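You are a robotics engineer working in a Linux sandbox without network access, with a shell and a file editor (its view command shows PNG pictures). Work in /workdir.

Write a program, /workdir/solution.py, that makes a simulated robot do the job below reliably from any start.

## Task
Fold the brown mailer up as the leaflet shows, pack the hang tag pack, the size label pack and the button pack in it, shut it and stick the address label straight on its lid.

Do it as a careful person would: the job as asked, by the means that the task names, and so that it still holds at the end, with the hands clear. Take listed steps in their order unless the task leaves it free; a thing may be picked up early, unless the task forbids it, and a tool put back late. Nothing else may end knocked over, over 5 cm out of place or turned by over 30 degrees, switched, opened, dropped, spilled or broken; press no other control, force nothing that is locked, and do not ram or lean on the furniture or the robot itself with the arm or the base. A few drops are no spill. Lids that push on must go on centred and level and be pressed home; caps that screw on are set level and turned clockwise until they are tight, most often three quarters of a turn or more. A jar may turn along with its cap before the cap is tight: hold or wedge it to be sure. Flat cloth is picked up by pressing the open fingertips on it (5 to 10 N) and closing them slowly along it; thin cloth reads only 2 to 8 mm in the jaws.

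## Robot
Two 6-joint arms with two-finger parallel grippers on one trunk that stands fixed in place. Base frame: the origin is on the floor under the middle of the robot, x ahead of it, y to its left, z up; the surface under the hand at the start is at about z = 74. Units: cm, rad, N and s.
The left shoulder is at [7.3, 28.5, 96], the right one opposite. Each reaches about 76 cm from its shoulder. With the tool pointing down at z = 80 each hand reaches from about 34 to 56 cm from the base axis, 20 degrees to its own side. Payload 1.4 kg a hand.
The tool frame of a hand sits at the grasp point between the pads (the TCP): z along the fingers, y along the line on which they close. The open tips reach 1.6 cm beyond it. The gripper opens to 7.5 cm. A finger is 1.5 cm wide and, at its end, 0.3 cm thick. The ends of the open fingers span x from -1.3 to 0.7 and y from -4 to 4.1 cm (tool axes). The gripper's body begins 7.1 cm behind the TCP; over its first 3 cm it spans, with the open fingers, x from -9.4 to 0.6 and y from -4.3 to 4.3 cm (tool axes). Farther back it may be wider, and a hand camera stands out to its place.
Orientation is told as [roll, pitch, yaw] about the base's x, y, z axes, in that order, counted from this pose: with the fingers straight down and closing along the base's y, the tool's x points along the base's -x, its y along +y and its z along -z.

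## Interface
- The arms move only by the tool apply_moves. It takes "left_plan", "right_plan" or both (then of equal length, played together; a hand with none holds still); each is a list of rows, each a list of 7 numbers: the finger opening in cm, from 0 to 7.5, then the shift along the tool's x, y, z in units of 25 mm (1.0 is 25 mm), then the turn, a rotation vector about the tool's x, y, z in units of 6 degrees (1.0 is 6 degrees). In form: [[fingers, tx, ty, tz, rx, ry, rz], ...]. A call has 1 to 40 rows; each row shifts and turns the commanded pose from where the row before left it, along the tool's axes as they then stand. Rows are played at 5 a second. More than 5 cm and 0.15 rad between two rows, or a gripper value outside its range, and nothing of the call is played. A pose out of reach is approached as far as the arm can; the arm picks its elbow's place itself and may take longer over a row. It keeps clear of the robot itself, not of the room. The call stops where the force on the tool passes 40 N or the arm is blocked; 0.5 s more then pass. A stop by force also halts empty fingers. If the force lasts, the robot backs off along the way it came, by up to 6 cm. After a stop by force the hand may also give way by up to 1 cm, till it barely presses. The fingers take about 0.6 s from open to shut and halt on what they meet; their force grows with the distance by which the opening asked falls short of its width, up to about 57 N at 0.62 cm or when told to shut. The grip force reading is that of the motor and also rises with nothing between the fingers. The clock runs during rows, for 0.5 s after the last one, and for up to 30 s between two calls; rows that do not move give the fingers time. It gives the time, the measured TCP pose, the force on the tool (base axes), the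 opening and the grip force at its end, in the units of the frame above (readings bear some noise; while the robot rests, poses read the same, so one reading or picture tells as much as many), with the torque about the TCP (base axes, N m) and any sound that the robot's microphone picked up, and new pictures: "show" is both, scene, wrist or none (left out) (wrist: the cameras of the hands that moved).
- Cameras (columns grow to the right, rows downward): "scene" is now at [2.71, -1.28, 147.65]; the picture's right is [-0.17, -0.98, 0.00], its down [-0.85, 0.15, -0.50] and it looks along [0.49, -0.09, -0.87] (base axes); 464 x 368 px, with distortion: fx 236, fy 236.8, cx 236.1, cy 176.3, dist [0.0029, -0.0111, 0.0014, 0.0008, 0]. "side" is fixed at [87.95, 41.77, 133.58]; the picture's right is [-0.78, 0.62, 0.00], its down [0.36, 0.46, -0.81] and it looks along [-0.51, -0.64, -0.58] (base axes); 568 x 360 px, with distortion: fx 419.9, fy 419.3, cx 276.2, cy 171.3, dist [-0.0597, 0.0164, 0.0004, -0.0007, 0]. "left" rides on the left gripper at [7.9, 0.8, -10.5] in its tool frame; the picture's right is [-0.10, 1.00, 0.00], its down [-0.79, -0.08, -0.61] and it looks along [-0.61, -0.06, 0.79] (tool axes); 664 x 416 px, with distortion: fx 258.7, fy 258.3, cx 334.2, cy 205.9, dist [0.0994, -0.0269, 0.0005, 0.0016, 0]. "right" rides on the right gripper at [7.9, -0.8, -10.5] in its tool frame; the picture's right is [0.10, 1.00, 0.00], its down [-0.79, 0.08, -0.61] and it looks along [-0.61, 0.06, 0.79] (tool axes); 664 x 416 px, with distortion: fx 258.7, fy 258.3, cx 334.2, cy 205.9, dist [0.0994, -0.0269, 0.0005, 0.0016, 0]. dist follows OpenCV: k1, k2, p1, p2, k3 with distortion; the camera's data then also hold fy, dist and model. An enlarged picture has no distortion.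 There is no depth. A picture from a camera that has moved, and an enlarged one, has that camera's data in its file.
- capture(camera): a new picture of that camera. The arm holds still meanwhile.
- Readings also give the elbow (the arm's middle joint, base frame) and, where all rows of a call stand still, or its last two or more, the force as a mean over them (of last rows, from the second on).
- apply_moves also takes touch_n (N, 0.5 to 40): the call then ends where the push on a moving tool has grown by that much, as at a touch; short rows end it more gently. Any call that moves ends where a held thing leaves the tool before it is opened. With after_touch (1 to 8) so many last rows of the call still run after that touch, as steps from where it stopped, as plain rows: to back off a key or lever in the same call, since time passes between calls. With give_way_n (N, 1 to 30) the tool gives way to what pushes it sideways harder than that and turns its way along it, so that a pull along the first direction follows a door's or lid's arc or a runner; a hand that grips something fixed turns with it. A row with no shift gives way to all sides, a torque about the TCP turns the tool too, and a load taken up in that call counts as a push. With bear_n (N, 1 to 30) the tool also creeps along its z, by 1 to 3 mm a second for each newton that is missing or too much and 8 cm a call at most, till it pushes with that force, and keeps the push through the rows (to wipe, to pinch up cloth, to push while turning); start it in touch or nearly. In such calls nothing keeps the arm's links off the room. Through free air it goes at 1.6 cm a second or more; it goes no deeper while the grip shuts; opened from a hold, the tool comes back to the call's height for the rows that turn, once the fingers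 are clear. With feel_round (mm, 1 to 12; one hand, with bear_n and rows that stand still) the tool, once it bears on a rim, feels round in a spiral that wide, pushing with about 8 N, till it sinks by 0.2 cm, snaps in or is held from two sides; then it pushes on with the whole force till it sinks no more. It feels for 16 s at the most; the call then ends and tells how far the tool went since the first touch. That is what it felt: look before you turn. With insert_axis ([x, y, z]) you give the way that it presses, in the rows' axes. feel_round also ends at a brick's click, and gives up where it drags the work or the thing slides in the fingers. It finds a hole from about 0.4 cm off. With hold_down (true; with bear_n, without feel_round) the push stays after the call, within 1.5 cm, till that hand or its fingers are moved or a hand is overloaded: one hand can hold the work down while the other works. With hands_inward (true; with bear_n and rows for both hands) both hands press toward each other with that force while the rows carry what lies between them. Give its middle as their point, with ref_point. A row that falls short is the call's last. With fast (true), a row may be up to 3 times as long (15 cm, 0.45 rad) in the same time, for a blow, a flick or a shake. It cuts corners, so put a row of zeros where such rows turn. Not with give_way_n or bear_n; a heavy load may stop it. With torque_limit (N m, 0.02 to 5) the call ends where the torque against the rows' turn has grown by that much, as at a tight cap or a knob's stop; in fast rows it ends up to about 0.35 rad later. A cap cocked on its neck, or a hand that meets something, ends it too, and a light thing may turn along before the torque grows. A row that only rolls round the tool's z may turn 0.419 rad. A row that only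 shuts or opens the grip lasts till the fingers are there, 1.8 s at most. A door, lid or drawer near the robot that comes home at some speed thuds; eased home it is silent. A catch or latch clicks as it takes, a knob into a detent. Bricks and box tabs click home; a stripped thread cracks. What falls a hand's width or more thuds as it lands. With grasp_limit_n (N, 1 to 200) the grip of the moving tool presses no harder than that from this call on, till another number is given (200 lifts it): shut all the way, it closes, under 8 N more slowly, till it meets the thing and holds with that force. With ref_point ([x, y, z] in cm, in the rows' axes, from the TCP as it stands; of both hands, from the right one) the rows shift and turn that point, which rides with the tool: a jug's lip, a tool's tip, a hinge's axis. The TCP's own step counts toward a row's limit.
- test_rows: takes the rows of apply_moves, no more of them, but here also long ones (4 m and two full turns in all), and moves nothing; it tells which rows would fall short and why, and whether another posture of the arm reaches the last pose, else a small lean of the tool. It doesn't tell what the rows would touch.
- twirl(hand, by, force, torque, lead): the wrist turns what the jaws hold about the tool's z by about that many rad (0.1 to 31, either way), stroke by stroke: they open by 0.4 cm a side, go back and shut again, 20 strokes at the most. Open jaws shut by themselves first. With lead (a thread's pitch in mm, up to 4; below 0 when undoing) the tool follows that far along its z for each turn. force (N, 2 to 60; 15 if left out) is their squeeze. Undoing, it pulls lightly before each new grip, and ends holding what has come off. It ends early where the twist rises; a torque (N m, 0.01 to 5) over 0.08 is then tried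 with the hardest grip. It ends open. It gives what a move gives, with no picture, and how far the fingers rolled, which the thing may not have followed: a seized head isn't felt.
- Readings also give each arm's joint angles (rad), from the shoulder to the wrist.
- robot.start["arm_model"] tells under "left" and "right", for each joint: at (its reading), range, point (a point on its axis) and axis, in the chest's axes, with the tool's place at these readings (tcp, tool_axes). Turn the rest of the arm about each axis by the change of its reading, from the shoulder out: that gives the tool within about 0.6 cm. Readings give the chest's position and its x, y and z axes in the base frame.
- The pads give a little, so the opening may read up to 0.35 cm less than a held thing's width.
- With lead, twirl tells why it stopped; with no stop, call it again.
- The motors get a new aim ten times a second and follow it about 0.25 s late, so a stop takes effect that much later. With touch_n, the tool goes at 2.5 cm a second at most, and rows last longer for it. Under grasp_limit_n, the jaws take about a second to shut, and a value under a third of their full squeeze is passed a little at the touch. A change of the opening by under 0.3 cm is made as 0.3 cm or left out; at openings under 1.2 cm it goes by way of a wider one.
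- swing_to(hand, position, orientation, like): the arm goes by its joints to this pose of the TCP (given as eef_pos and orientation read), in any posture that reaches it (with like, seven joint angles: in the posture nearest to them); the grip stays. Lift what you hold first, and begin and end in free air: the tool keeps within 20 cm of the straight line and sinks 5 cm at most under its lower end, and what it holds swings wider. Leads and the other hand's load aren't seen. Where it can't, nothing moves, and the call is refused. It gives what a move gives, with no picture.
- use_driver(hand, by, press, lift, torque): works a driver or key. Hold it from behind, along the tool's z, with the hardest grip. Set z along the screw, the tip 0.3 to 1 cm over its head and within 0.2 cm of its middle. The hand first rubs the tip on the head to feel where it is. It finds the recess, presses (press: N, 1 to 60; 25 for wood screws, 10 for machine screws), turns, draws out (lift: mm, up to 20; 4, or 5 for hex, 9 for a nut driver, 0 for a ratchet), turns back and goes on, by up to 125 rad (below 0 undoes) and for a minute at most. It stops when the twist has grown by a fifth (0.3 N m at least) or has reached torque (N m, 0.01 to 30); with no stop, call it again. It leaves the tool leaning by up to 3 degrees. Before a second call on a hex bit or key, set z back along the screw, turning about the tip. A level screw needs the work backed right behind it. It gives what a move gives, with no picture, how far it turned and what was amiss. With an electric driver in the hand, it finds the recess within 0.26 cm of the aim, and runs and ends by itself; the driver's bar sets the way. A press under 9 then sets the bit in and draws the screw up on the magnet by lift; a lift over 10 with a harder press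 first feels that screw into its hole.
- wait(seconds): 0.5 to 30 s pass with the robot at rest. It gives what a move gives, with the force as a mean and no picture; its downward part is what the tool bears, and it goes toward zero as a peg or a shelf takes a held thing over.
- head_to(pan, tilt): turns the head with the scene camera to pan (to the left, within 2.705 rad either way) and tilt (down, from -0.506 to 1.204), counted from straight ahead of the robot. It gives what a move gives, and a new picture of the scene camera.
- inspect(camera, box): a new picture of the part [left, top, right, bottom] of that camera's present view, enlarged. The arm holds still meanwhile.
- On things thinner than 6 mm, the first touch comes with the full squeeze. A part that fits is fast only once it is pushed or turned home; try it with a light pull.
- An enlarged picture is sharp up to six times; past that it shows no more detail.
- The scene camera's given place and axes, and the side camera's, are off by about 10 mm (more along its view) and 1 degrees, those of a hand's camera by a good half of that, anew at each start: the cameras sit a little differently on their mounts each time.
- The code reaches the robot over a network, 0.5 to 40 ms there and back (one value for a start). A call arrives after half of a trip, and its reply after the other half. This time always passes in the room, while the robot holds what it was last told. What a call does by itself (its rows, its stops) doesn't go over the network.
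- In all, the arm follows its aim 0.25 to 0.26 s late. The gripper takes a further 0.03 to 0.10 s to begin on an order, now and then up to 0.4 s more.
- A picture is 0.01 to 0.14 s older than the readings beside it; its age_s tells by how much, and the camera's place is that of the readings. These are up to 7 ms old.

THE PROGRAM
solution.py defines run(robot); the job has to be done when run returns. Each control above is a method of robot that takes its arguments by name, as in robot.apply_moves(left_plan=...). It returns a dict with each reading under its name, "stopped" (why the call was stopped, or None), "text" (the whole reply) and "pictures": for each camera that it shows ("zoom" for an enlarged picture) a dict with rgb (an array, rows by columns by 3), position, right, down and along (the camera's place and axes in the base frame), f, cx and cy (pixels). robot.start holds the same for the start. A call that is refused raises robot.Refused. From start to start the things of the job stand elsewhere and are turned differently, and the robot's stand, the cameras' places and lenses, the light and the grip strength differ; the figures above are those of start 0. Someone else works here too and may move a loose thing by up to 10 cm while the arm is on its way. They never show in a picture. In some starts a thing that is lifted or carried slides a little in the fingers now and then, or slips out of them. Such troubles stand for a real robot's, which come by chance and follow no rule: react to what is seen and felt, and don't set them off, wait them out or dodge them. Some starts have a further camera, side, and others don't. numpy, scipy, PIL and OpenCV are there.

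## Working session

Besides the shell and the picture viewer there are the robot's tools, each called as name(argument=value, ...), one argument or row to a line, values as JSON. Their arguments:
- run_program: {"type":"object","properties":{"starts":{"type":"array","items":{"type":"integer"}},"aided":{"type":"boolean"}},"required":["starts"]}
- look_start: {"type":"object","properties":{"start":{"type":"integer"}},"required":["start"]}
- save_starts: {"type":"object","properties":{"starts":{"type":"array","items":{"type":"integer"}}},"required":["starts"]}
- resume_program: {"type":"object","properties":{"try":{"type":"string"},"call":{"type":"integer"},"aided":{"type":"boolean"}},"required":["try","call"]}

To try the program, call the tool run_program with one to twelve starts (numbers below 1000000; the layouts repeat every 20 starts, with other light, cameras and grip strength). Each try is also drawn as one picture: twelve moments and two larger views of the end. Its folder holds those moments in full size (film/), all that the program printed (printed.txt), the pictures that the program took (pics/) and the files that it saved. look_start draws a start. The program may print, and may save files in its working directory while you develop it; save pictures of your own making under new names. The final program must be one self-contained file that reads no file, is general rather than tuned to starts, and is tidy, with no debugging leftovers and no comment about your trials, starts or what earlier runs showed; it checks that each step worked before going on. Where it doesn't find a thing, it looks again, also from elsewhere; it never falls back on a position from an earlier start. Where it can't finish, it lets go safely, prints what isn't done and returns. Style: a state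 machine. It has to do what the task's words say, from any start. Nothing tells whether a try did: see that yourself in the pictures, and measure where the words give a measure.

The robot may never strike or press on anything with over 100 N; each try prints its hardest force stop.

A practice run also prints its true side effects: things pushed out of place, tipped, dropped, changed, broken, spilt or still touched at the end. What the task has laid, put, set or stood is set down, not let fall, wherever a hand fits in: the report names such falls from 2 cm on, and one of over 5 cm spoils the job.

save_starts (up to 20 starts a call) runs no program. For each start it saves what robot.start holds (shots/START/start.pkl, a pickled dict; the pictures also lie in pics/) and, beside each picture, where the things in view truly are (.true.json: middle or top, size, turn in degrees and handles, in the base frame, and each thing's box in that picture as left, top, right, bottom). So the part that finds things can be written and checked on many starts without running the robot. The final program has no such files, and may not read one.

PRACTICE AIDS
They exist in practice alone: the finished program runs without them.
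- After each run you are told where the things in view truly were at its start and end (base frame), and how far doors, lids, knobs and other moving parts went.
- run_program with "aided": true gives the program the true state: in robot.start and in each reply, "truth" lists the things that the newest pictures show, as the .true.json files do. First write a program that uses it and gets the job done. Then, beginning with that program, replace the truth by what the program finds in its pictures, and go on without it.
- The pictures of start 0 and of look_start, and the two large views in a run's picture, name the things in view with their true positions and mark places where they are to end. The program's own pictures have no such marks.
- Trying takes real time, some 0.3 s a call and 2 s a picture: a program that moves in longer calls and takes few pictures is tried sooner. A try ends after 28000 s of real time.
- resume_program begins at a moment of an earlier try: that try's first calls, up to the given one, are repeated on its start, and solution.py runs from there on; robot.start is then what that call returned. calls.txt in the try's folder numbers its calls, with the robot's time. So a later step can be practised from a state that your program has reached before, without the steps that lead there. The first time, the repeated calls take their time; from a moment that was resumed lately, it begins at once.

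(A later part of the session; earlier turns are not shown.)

```bash
cd /workdir && cat p5_job.py
```

```text
# ---------------------------------------------------------------- moving things

# Places on the blank for the left and the right fingertip to slide it by.
DRAG_SPOTS = [((0, 13), (0, -13)), ((16, 0), (-9, 0)), ((-9, 0), (16, 0)), ((0, -13), (0, 13))]
LABEL_PLACE = vec(0, -2.1, LID_TOP)      # as the leaflet shows it from above
LABEL_DROOP = 5                          # by how much the label hangs more steeply than the fingers that hold it


def pack_stop(centre, camera, lean, g, up=0.0):
    """The right hand across a pack, leaning about the line on which its fingers close."""
    c, s = cos_sin(lean)
    R = yawed(camera - 180) @ ahead(lean) @ down(180)
    return Stop(centre + yawed(camera) @ vec(lean / 25, 0, 0.7 * c + 0.65 * abs(s) - 0.5 + up) - 0.9 * R[:, 2], R, g)


def stack_place(level):
    """The middle of a pack in the box, with so many under it."""
    return vec(0.6, 0, CARD + (level + 0.5) * 1.7)


class Packer(Folder):
    """Slides the mailer about, and handles the packs and the label."""

    # ---- the mailer

    def way_to_place(self):
        """The blank's poses on its way to the work place, clear of what stays where it is."""
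        start, goal = vec(*self.centre[:2], wrap(self.yaw)), self.work_place()
        fixed = np.vstack([self.feeder_points(), self.leaflet, np.linspace((10, self.wall, 0), (80, self.wall, 0), 70)])

        def through(*poses):
            return np.vstack([start] + [np.linspace(a, b, int(np.abs((b - a) / (1.5, 1.5, 4)).max()) + 2)[1:] for a, b in zip((start,) + poses, poses)])

        turning_places = [goal[:2] + (dx, dy) for dx in (0, 3, 6) for dy in (-4, 0, 4)]
        ways = [through(goal)] + [through(vec(*p, start[2]), vec(*p, 0), goal) for p in turning_places]
        return min(ways, key=lambda way: sum(0.1 + max(0, 1.4 - blank_gap(pose, fixed)) ** 2 for pose in way))

    def slide_blank(self, way):
        """Slides the blank along the first part of its way under two pressed fingertips."""
        hands, obstacles = self.hands, self.obstacles()
        way = way[np.abs(way[:, 2] - way[0, 2]) < 36]
        spots = max(DRAG_SPOTS, key=lambda pair: (yawed(way[[0, -1], 2].mean())[:2, :2] @ np.subtract(*pair))[1])
        plans = {}
        for h, spot in zip(SIDE, spots):
            options = []
            for lean in (0, 15, -12, 30):
                for shift in (0, 3.5, -3.5):
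                    point = vec(*spot, CARD) + shift * (vec(1, 0, 0) if spot[0] == 0 else vec(0, 1, 0))
                    R = ahead(lean) @ down(180)
                    stops = [Stop(vec(x, y, TABLE) + yawed(yaw) @ point - R @ CORNER, R, 0, FREE, CORNER) for x, y, yaw in way]
                    options.append((min(1.5, self.room_at(h, stops[::3] + stops[-1:], obstacles)), stops))
            plans[h] = max(options, key=lambda option: option[0])[1]
        for h, (first, *_) in plans.items():
            self.travel(h, first._replace(p=first.p + 4 * UP))
        hands.move(**{h: landing(stops[0]._replace(push=-9 * UP)) for h, stops in plans.items()})
        offsets = {h: hands.pose(h)[0] - stops[0].p for h, stops in plans.items()}

        def sliding(h):
            stops = plans[h]
            headings = [unit(b.p - a.p + 1e-9) for a, b in zip(stops, stops[1:])]
            return [stop._replace(p=stop.p + offsets[h], push=6 * (0.8 * heading - UP)) for stop, heading in zip(stops, headings[:1] + headings)]

        hands.move(step=1, **{h: sliding(h) for h in SIDE})
        ends = {h: sliding(h)[-1] for h in SIDE}
        hands.move(**{h: [end._replace(p=end.p + (end.p - hands.pose(h)[0]) * (1, 1, 0))] * 2 for h, end in ends.items()})
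        hands.move(**{h: [Stop(hands.pose(h)[0] + up * UP, ends[h].R) for up in (0, 5)] for h in SIDE})
        self.centre, self.yaw = vec(*way[-1, :2], TABLE), way[-1, 2]

    def carry_box(self):
        """Takes the box by its finished side walls and slides it to the work place."""
        hands = self.hands
        for h in SIDE:
            self.pinch_wall(h, 0)
        holds = {h: (self.local(hands.goal(h)[0]), yawed(-self.yaw) @ hands.goal(h)[1]) for h in SIDE}
        *place, self.yaw = self.work_place()
        self.centre = vec(*place, TABLE)
        hands.move(step=1, turn=3, **{h: [self.at(p, R, 0, FREE)] * 2 for h, (p, R) in holds.items()})
        for h in SIDE:
            self.let_go(h)

    # ---- the packs

    def grasp(self, name, centre, yaw, leans=(0, 10, -12, 20, 30, -25, 40, 50), skews=(0, 18, -18)):
        """The camera side and the least lean with which the right hand can take a pack there."""
        obstacles = self.obstacles(but=name)
        for lean, skew, camera in product(leans, skews, (yaw, yaw + 180)):
            g = PACKS[name].size[1] + (3 if skew else 2)
            if self.room_at("right", [pack_stop(centre, camera + skew, lean, g, up) for up in (0, 6)], obstacles, True) > 0.3:
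                return camera + skew, lean

    @staticmethod
    def in_way(name, place, way, spare=0.0):
        """Whether a pack would be touched by the sliding blank, or be too near it at the end for the fingers."""
        points = block(*place, PACKS[name].size, 1.5)
        return blank_gap(way[-1], points) < 2.4 + spare or any(blank_gap(pose, points) < 1 + spare for pose in way)

    def free_spot(self, name, lean, way):
        """A place beside the blank's way where a pack can be put down with this lean and taken again upright."""
        size, others, (_, _, z) = PACKS[name].size, cKDTree(self.pack_points(but=name)), self.packs[name][0]
        spots = [(vec(x, y, z), yaw) for x in np.arange(max(25, self.table_front + 5.5), 57, 1.0)
                 for y in np.arange(max(-40, self.wall + 6), -18, 1.0) for yaw in (180, 225, 135, 270)]
        corners = vec((28, -34), (54, -34), (54, -22))
        for place in sorted(spots, key=lambda spot: np.linalg.norm(spot[0][:2] - corners, axis=1).min() + 3 * (spot[1] != 180)):
            room = block(*place, size + (0, 3, 0), 1.5)
            if room[:, 1].min() < self.wall + 1 or others.query(room)[0].min() < 1 or self.in_way(name, place, way, 0.8):
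                continue
            if (put := self.grasp(name, *place, [lean], [0])) and self.grasp(name, *place, (0, 10)):
                return place[0], put[0]

    def take_pack(self, name, camera, lean):
        """Looks again from above the pack, and lifts it if it is still there."""
        hands, (centre, yaw) = self.hands, self.packs[name]
        g = PACKS[name].size[1] + (3 if abs(wrap(camera - yaw, 180)) > 5 else 2)
        self.travel("right", pack_stop(centre, camera, lean, g, 6))
        seen = fit_pack(self.hand_view("right"), name, centre, yaw)
        if seen is None or np.linalg.norm(seen[0] - centre) > 2:
            raise Trouble(f"the {name} is not where it was")
        centre, camera = seen[0], camera + wrap(seen[1] - yaw, 180)
        self.move("right", [pack_stop(centre, camera, lean, g, up) for up in (2.5, 0)])
        hands.rest("right", 0, rows=3, options=dict(grasp_limit_n=15))
        self.held["right"] = name, pack_stop(centre, camera, lean, 0)
        del self.packs[name]
        self.check_held(name)
        self.move("right", pack_stop(centre, camera, lean, 0, 4))
        self.check_held(name)

    def check_held(self, name):
        if abs(self.hands.width("right") - PACKS[name].size[1]) > 0.7:
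            del self.held["right"]
            raise Trouble(f"the {name} is not in the fingers")

    def put_pack(self, name, stop_at):
        """Sets the held pack down; stop_at gives the hand's stop at a height over its place."""
        hands = self.hands
        self.move("right", [stop_at(1.5), stop_at(0.5), stop_at(0), stop_at(0)._replace(push=-3 * UP)])
        self.check_held(name)
        del self.held["right"]
        hands.rest("right", PACKS[name].size[1] + 0.8, options=dict(grasp_limit_n=200))
        self.move("right", [stop_at(0.3)._replace(g=None), stop_at(3)._replace(g=None)])

    def put_pack_back(self):
        """Sets the held pack down where it was taken."""
        name, stop = self.held["right"]
        self.check_held(name)
        self.travel("right", stop._replace(p=stop.p + 4 * UP), load=3.5)
        self.put_pack(name, lambda up: stop._replace(p=stop.p + up * UP))

    def shift_pack(self, name, way):
        """Brings a pack towards where it is out of the way and easy to reach; false if there is no such place."""
        found = self.grasp(name, *self.packs[name])
        spot = found and self.free_spot(name, found[1], way)
        if not spot:
            return not self.grasp(name, *self.packs[name], (0, 10, -12, 20)) and self.draw_pack_in(name)
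        if np.linalg.norm(spot[0] - self.packs[name][0]) < 1.2 and abs(wrap(spot[1] - found[0], 180)) < 10:
            return False
        self.take_pack(name, *found)
        self.travel("right", pack_stop(*spot, found[1], 0, 4), load=3.5)
        self.put_pack(name, lambda up: pack_stop(*spot, found[1], 0, up))
        self.packs[name] = spot
        return True

    def draw_pack_in(self, name):
        """Draws a pack that cannot be grasped into the open, the fingertips pressed on it or hooked behind it; false if there is no room."""
        (centre, yaw), obstacles, options = self.packs[name], self.obstacles(but=name), []
        off, size = centre - vec(42, -26, 0), PACKS[name].size
        for turn, lean, camera in product((0, 30, -30, 70, -70), (20, 35, 0, 45, 60), (180, 270, 90, 0)):
            axes = yawed(np.degrees(np.arctan2(off[1], off[0])) + turn)
            R, g, out = axes @ ahead(lean) @ down(camera), 0 if camera % 180 else 3, axes[:, 0]
            if lean <= 35:
                way = [(0, up, 0) for up in (6, 2.6, 2.1, 1.7)] + [(back, 1.7, 4) for back in (0, 0, 3, 6)] + [(6, 1.7, 0), (6, 6, 0)]
            else:
                behind = ((block(centre, yaw, size) - centre) @ out).max() + 1.5 + lean / 50
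                way = [(back - behind, up, 0) for back, up in ((1, 6), (0, 2.5), (0, 1), (5, 1), (9.5, 1), (8.5, 1.3), (9.5, 6))]
            stops = [Stop(vec(*centre[:2], TABLE + up) - back * out - R @ CORNER, R, g, -n * (UP + 0.4 * (back > 0) * out), CORNER) for back, up, n in way]
            swept = np.vstack([block(centre - back * out, yaw, size, 1.5) for back in (3, 7)])
            room = min(self.room_at("right", stops[::2], obstacles), obstacles.query(swept)[0].min(), swept[:, 1].min() - self.wall)
            options.append((min(room, 1) - abs(turn) / 100 - 0.2 * (g == 0) - 0.3 * (lean > 35), stops))
        room, stops = max(options, key=lambda option: option[0])
        if room > -1:
            self.travel("right", stops[0])
            self.move("right", stops[1:], step=1.2)
        return room > -1

    def pack(self, name, camera, lean, level):
        """Lays a pack in the middle of the box, on top of those that are there."""
        def over(up, u=0.0, v=0.0, forward=9):
            stop = pack_stop(stack_place(level) + (u, v, 0.2 + up), 270, lean, 0)
            return self.at(stop.p + 0.9 * stop.R[:, 2], ahead(forward) @ stop.R, 0, vec(0, 0, 0.9))

        high = 8.5 - 1.7 * level
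        self.take_pack(name, camera, lean)
        self.travel("right", over(high, -1.6, -19, 15), load=3.5)
        self.check_held(name)
        self.move("right", over(high, -0.9, 0, 15))
        self.put_pack(name, over)
        self.move("right", [over(*x)._replace(g=None) for x in ((high, -1.1, 0, 15), (high + 1, -3.6, -6, 15))])

    def in_box(self, view, name, level):
        """Whether a pack is seen lying on top of the others, clear of where the lid's flaps go."""
        place = self.world(stack_place(level))
        for shift, turn in product(((0, 0, 0), (0, 2.5, 0), (0, -2.5, 0), (2, 0, 0), (-2, 0, 0)), (90, 60, 120)):
            if found := fit_pack(view, name, place + shift, self.yaw + turn):
                return (abs(self.local(block(*found, PACKS[name].size))) < (5.9, 8.2, LID_TOP)).all()
        return False

    # ---- the label

    def take_label(self):
        """Pinches the label's free end and peels it off the feeder."""
        def pinching(along, up, g, lean):
            centre, heading = self.label
            R = yawed(heading) @ ahead(lean) @ down(90)
            return Stop(centre + yawed(heading) @ vec(along - LABEL_GRIP, 0, up) - R @ TIP, R, g)

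        lean = next((a for a in (60, 55, 50) if all(self.hands.reaches("left", pinching(-4, up, 0, a)) for up in (0, 6))), 45)
        self.travel("left", pinching(-3, 7, 2.6, lean - 15))
        seen = fit_label(self.hand_view("left"), *self.label)
        if seen is None or np.linalg.norm(seen[0] - self.label[0]) > 2:
            raise Trouble("the label is not where it was")
        self.label = seen
        self.move("left", [pinching(*x, 2.6, lean) for x in ((-4, 3), (-4, 0.6), (-2.5, 0.2), (0, 0.2), (0, 0.2))])
        self.move("left", [pinching(0, 0.4, 1.3, lean)] + [pinching(0, 0.7, 0, lean)] * 3)
        self.held["left"] = "label", pinching(0, 0.7, 0, lean)
        self.move("left", [pinching(*x, 0, lean) for x in ((0, 1.5), (0.3, 3), (0.3, 4.5), (-1, 7))], step=1)

    def label_in_fingers(self, axes):
        """Looks with the right hand's camera at the label that hangs over the lid; gives its shift and turn if it is seen."""
        for v, z, inward in ((-4, 16, 3), (-8, 15, 12)):
            stops = [self.at(LABEL_PLACE + (u, v, z), tool("right", 8, inward, 80), 7.5) for u in (6, 4, 2, 0, -2)]
            self.travel("right", next((stop for stop in stops if self.hands.reaches("right", stop, 0)), stops[-1]))
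            if (seen := fit_hanging_label(self.hand_view("right"), self.world(self.where("left")), axes)) is not None:
                return seen

    def stick_label(self):
        """Lays the held label on the lid, far end first; the right hand holds it down while the left one lets go."""
        def laying(u, up, g=0.0):
            return self.at(LABEL_PLACE + (u, 0, up) + shift, turn @ ahead(lean) @ down(90), g)

        def sloping(angle, up=0.0):
            c, s = cos_sin(angle)
            return laying(4.05 - 6.8 * c, 6.8 * s + up)

        shift, turn = np.zeros(3), np.eye(3)
        for lean in (60, 57, 54, 51, 48):
            if self.hands.leeway("left", laying(-5.8, 2)) > 0.5:
                break
        slope = 90 - lean + LABEL_DROOP
        hanging = ahead(-slope)
        self.travel("left", sloping(slope, 2.6), load=6)
        seen = self.label_in_fingers(yawed(self.yaw) @ hanging)
        if seen is None:
            self.travel("right", PARKED["right"])
            self.travel("left", LOOKOUT["left"]._replace(g=0), load=6)
            if self.spot(search_label, fit_label):
                del self.held["left"]
                raise Trouble("the label is still on the feeder")
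            self.travel("left", sloping(slope, 2.6), load=6)
        else:
            across, twist = seen
            turn = hanging @ yawed(-twist) @ hanging.T
            shift = LABEL_GRIP * hanging[:, 0] - turn @ hanging @ vec(LABEL_GRIP, across, 0)
        self.move("left", [sloping(slope, 0.5)] * 2 + [sloping(angle) for angle in np.linspace(slope - 3, 7, 4)], step=1)
        holding = [self.at(LABEL_PLACE + (1.5, v, up), tool("right", 5, 35, 90), 0, CORNER, -n * UP) for v, up, n in ((-3, 5, 0), (0, 1, 0), (0, 0, 0), (0, 0, 6))]
        self.travel("right", holding[0])
        self.move("right", holding[1:])
        del self.held["left"]
        self.move("left", [laying(-2.5, 1.1, 1.3)] * 3)
        self.move("left", [laying(*x, 1.3) for x in ((-3.5, 1.2), (-5, 1.4), (-5.8, 2), (-5.8, 6))], step=1)
        self.lift_off("right", 4)
        self.travel("left", LOOKOUT["left"])

    def rub_label(self):
        """Presses the label down all along its length."""
        def touching(u, up, n=0):
            return self.at(LABEL_PLACE + (u, 0, up), ahead(10) @ down(180), 3.6, CORNER, -n * UP)

        self.travel("right", touching(3, 4))
        self.move("right", [touching(u, *x) for u in (3.2, 1.6, 0, -1.6, -3.2) for x in ((1,), (0,), (0, 8), (0, 8), (0,), (1,))])
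        self.lift_off("right", 5)

    def label_on_lid(self, view):
        """The label's distance from its place on the lid and its turn, if it is seen there."""
        place = self.world(LABEL_PLACE)
        for shift in ((0, 0, 0), (0, 2, 0), (0, -2, 0), (2, 0, 0), (-2, 0, 0)):
            if found := fit_label(view, place + shift, self.yaw):
                return np.linalg.norm((found[0] - place)[:2]), wrap(found[1] - self.yaw)


# ---------------------------------------------------------------- the job

class State(Enum):
    SURVEY = "finding the things"
    CALIBRATE = "calibrating the hands"
    PLACE = "putting the blank in its place"
    INNER_WALLS = "creasing the inner walls"
    BACK_EARS = "folding the back ears"
    FRONT_WALL = "raising the front wall"
    FRONT_EARS = "folding the front ears"
    OUTER_WALLS = "creasing the outer walls"
    SIDE_WALLS = "locking the side walls"
    PACKS = "packing the packs"
    WINGS = "folding the lid's wings"
    LID = "shutting the lid"
    LABEL = "sticking the label on"
    RUB = "pressing the label down"
    DONE = "done"


class GiveUp(Exception):
    """A step has been tried too often."""


class Job(Packer):
    """The state machine. A state's method checks what was last seen, acts once if need be, and returns the next state."""
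    BOTH = ("right", "left")

    def __init__(self, robot):
        super().__init__(robot)
        self.state, self.tries, self.calibrated, self.packed = State.SURVEY, Counter(), set(), []

    def run(self):
        try:
            while self.state is not State.DONE:
                try:
                    self.state = getattr(self, "do_" + self.state.name.lower())()
                except (Trouble, self.robot.Refused) as trouble:
                    print(f"While {self.state.value}: {trouble}")
                    self.recover()
        except GiveUp as reason:
            states = list(State)
            print(f"Gave up {reason}. Not done:", "; ".join(state.value for state in states[states.index(self.state):-1]))
        self.holding.clear()
        self.free_hands()

    def may_try(self, what, times):
        self.tries[what] += 1
        return self.tries[what] <= times

    def insist(self, what, times):
        if not self.may_try(what, times):
            raise GiveUp(what)

    def free_hands(self):
        """Takes the hands off the work, the one that pressed it down last. A held pack is set down; a label or a wall is kept."""
        hands = self.hands
        for h in (hands.moved_last, OTHER[hands.moved_last]):
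            try:
                if h in self.holding:
                    self.move(h, self.holding[h])
                    continue
                if h == "right" and h in self.held:
                    self.lift_off(h, 3)
                    self.put_pack_back()
                if h in self.held:
                    self.travel(h, LOOKOUT[h]._replace(g=0), load=6)
                    continue
                if hands.pose(h)[0][2] < TABLE + 16 or hands.opening[h] < 7.5:
                    self.let_go(h, 6)
                self.travel(h, LOOKOUT[h])
            except (Trouble, self.robot.Refused) as trouble:
                print(f"While freeing the {h} hand: {trouble}")

    def recover(self):
        """Frees the hands and looks at everything afresh."""
        while True:
            self.insist("recovering", 15)
            self.free_hands()
            try:
                if len(self.calibrated) == 2:
                    self.look(*self.loose_creases())
                    if not self.holding and not self.held:
                        self.find_packs([name for name in PACKS if name not in self.packed])
                return
            except (Trouble, self.robot.Refused) as trouble:
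                print(f"While looking again: {trouble}")

    def moved_to_place(self, slack):
        """Takes one step towards having the blank at the work place with no pack in the way, if that is needed."""
        way = self.way_to_place()
        if blocking := [name for name, place in self.packs.items() if self.in_way(name, place, way)]:
            self.insist("moving packs out of the way", 12)
            if not any(self.shift_pack(name, way) for name in sorted(self.packs, key=lambda name: name not in blocking)):
                raise Trouble(f"there is no free place for the {blocking[0]}")
            self.find_packs(PACKS)
        elif self.off_place() > slack and self.may_try(f"sliding the blank while {self.state.value}", 10):
            self.slide_blank(way)
            self.look()
        else:
            return False
        return True

    # ---- the states

    def do_survey(self):
        self.insist("looking for the things", 3)
        self.centre = vec(35, 0, TABLE)
        self.park()
        if self.find_blank(with_head=True) < 0.6:
            raise Trouble("the flat mailer is not clearly seen")
        self.find_bounds()
        return State.CALIBRATE

    def do_calibrate(self):
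        for h in self.BOTH:
            if h not in self.calibrated:
                self.insist("calibrating the hands", 6)
                centre, yaw, share = self.centre, self.yaw, self.calibrate_hand(h)
                self.find_blank()
                if share > 0.7 and np.linalg.norm(self.centre - centre) < 0.3 and abs(wrap(self.yaw - yaw)) < 1:
                    self.calibrated.add(h)
                return State.CALIBRATE
        self.find_label()
        self.find_packs(PACKS)
        return State.PLACE

    def do_place(self):
        return State.PLACE if self.moved_to_place(1) else State.INNER_WALLS

    def do_inner_walls(self):
        if self.moved_to_place(2):
            return State.INNER_WALLS
        for h in self.BOTH:
            if self.folds[h + " top"] + self.folds[h + " inner"] < 29:
                self.insist(f"creasing the {h} inner wall", 25)
                self.crease_inner_wall(h)
                self.look(h + " inner")
                return State.INNER_WALLS
        return State.BACK_EARS

    def do_back_ears(self):
        for side in self.BOTH:
            name = side + " back ear"
            if self.folds[name] < 76 or self.folds[name] < 82 and self.may_try("finishing the " + name, 2):
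                if not self.moved_to_place(2):
                    self.insist("folding the " + name, 25)
                    self.fold_back_ear(side)
                    self.look(name)
                return State.BACK_EARS
        return State.FRONT_WALL

    def do_front_wall(self):
        if self.moved_to_place(1.6):
            return State.FRONT_WALL
        if self.folds["front"] < 56:
            self.insist("raising the front wall", 25)
            self.raise_front()
        elif self.folds["front"] < 72 or self.folds["front"] < 76 and self.may_try("finishing the front wall", 2):
            self.insist("setting the front wall", 6)
            self.set_front()
        else:
            return State.FRONT_EARS
        self.look("front")
        return State.FRONT_WALL

    def do_front_ears(self):
        for h in self.BOTH:
            name = h + " front ear"
            if self.folds[name] < 78:
                self.insist("folding the " + name, 4)
                self.fold_front_ear(h)
                self.look(name)
                return State.FRONT_EARS
        return State.FRONT_EARS if self.moved_to_place(2) else State.OUTER_WALLS

    def do_outer_walls(self):
        for h in self.BOTH:
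            if self.folds[h + " outer"] < 30:
                self.insist(f"creasing the {h} outer wall", 4)
                self.crease_outer_wall(h)
                self.look(h + " outer", h + " inner")
                return State.OUTER_WALLS
        if min(self.folds[f"{h} {ear} ear"] for h in SIDE for ear in ("front", "back")) < 70:
            self.insist("folding the ears again", 3)
            return State.BACK_EARS
        return State.SIDE_WALLS

    def do_side_walls(self):
        h = next((h for h in self.BOTH if not self.locked(h)), None)
        for holder in [holder for holder in self.holding if self.locked(OTHER[holder])]:
            self.let_go(holder)
        if h is None:
            self.look()
            return State.PACKS
        if OTHER[h] not in self.holding:
            self.insist("holding the box", 5)
            self.pinch_wall(OTHER[h]) if self.locked(OTHER[h]) else self.hold_back_up()
            self.look("back")
        elif self.folds["back"] < 70:
            self.let_go(OTHER[h])
            self.look("back")
        elif (abs(self.off_hold()) > (1.3, 1.3, 4)).any() and self.may_try("shifting the held box", 8):
            self.shift_hold(OTHER[h])
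            self.look()
        else:
            self.insist(f"locking the {h} wall", 6)
            self.roll_wall(h)
            self.look(h + " outer", h + " top", h + " inner")
        return State.SIDE_WALLS

    def do_packs(self):
        if self.off_place() > 2.5 and self.may_try("moving the box", 3):
            self.carry_box()
            self.look()
            return State.PACKS
        waiting = [name for name in PACKS if name not in self.packed]
        if not waiting:
            return State.WINGS
        name, level = waiting[0], len(self.packed)
        self.insist("packing the " + name, 6)
        self.find_packs(waiting)
        if name in self.packs and np.linalg.norm(self.local(self.packs[name][0])[:2]) > 9:
            found = self.grasp(name, *self.packs[name], (0, 10, -12, 20))
            if not found:
                self.shift_pack(name, self.way_to_place()[-1:])
                return State.PACKS
            self.pack(name, *found, level)
        if self.in_box(self.look(), name, level):
            self.packed.append(name)
            self.packs.pop(name, None)
        return State.PACKS

    def do_wings(self):
        least = min(self.folds[h + " wing"] for h in SIDE)
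        if least < 45:
            self.insist("creasing the wings", 3)
            self.crease_wings()
        elif least < 84 and self.may_try("flattening the wings", 3):
            self.flatten_wings()
        else:
            return State.LID
        self.look("left wing", "right wing", "lid")
        return State.WINGS

    def do_lid(self):
        if self.tucked() and (self.folds["lid"] > 87 or not self.may_try("pressing the lid home", 2)):
            return State.LABEL
        if self.tucked():
            self.shut_lid()
        elif self.folds["lid"] > 16:
            self.insist("raising the lid again", 6)
            self.raise_lid()
        elif min(self.folds[h + " wing"] for h in SIDE) < 75 and self.may_try("going back to the wings", 1):
            return State.WINGS
        elif self.off_place() > 3.5 and self.may_try("moving the box", 5):
            self.carry_box()
        elif self.folds["tuck"] < 22:
            self.insist("creasing the tuck flap", 5)
            self.crease_tuck()
        else:
            self.insist("shutting the lid", 5)
            self.shut_lid()
        self.look("lid", "tuck")
        return State.LID

    def do_label(self):
        self.insist("sticking the label on", 4)
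        if "left" not in self.held:
            if self.tries["sticking the label on"] > 1 and self.label_on_lid(self.look()):
                return State.RUB
            self.find_label()
            self.take_label()
        self.stick_label()
        return State.RUB

    def do_rub(self):
        self.insist("pressing the label down", 3)
        self.rub_label()
        seen = self.label_on_lid(self.look("lid"))
        if seen is None:
            raise Trouble("the label is not seen on the lid")
        print(f"The label lies {seen[0]:.1f} cm from its place, turned by {seen[1]:.0f} degrees; the lid is at {self.folds['lid']:.0f} degrees.")
        return State.DONE if self.folds["lid"] > 86 else State.RUB


def run(robot):
    Job(robot).run()
```

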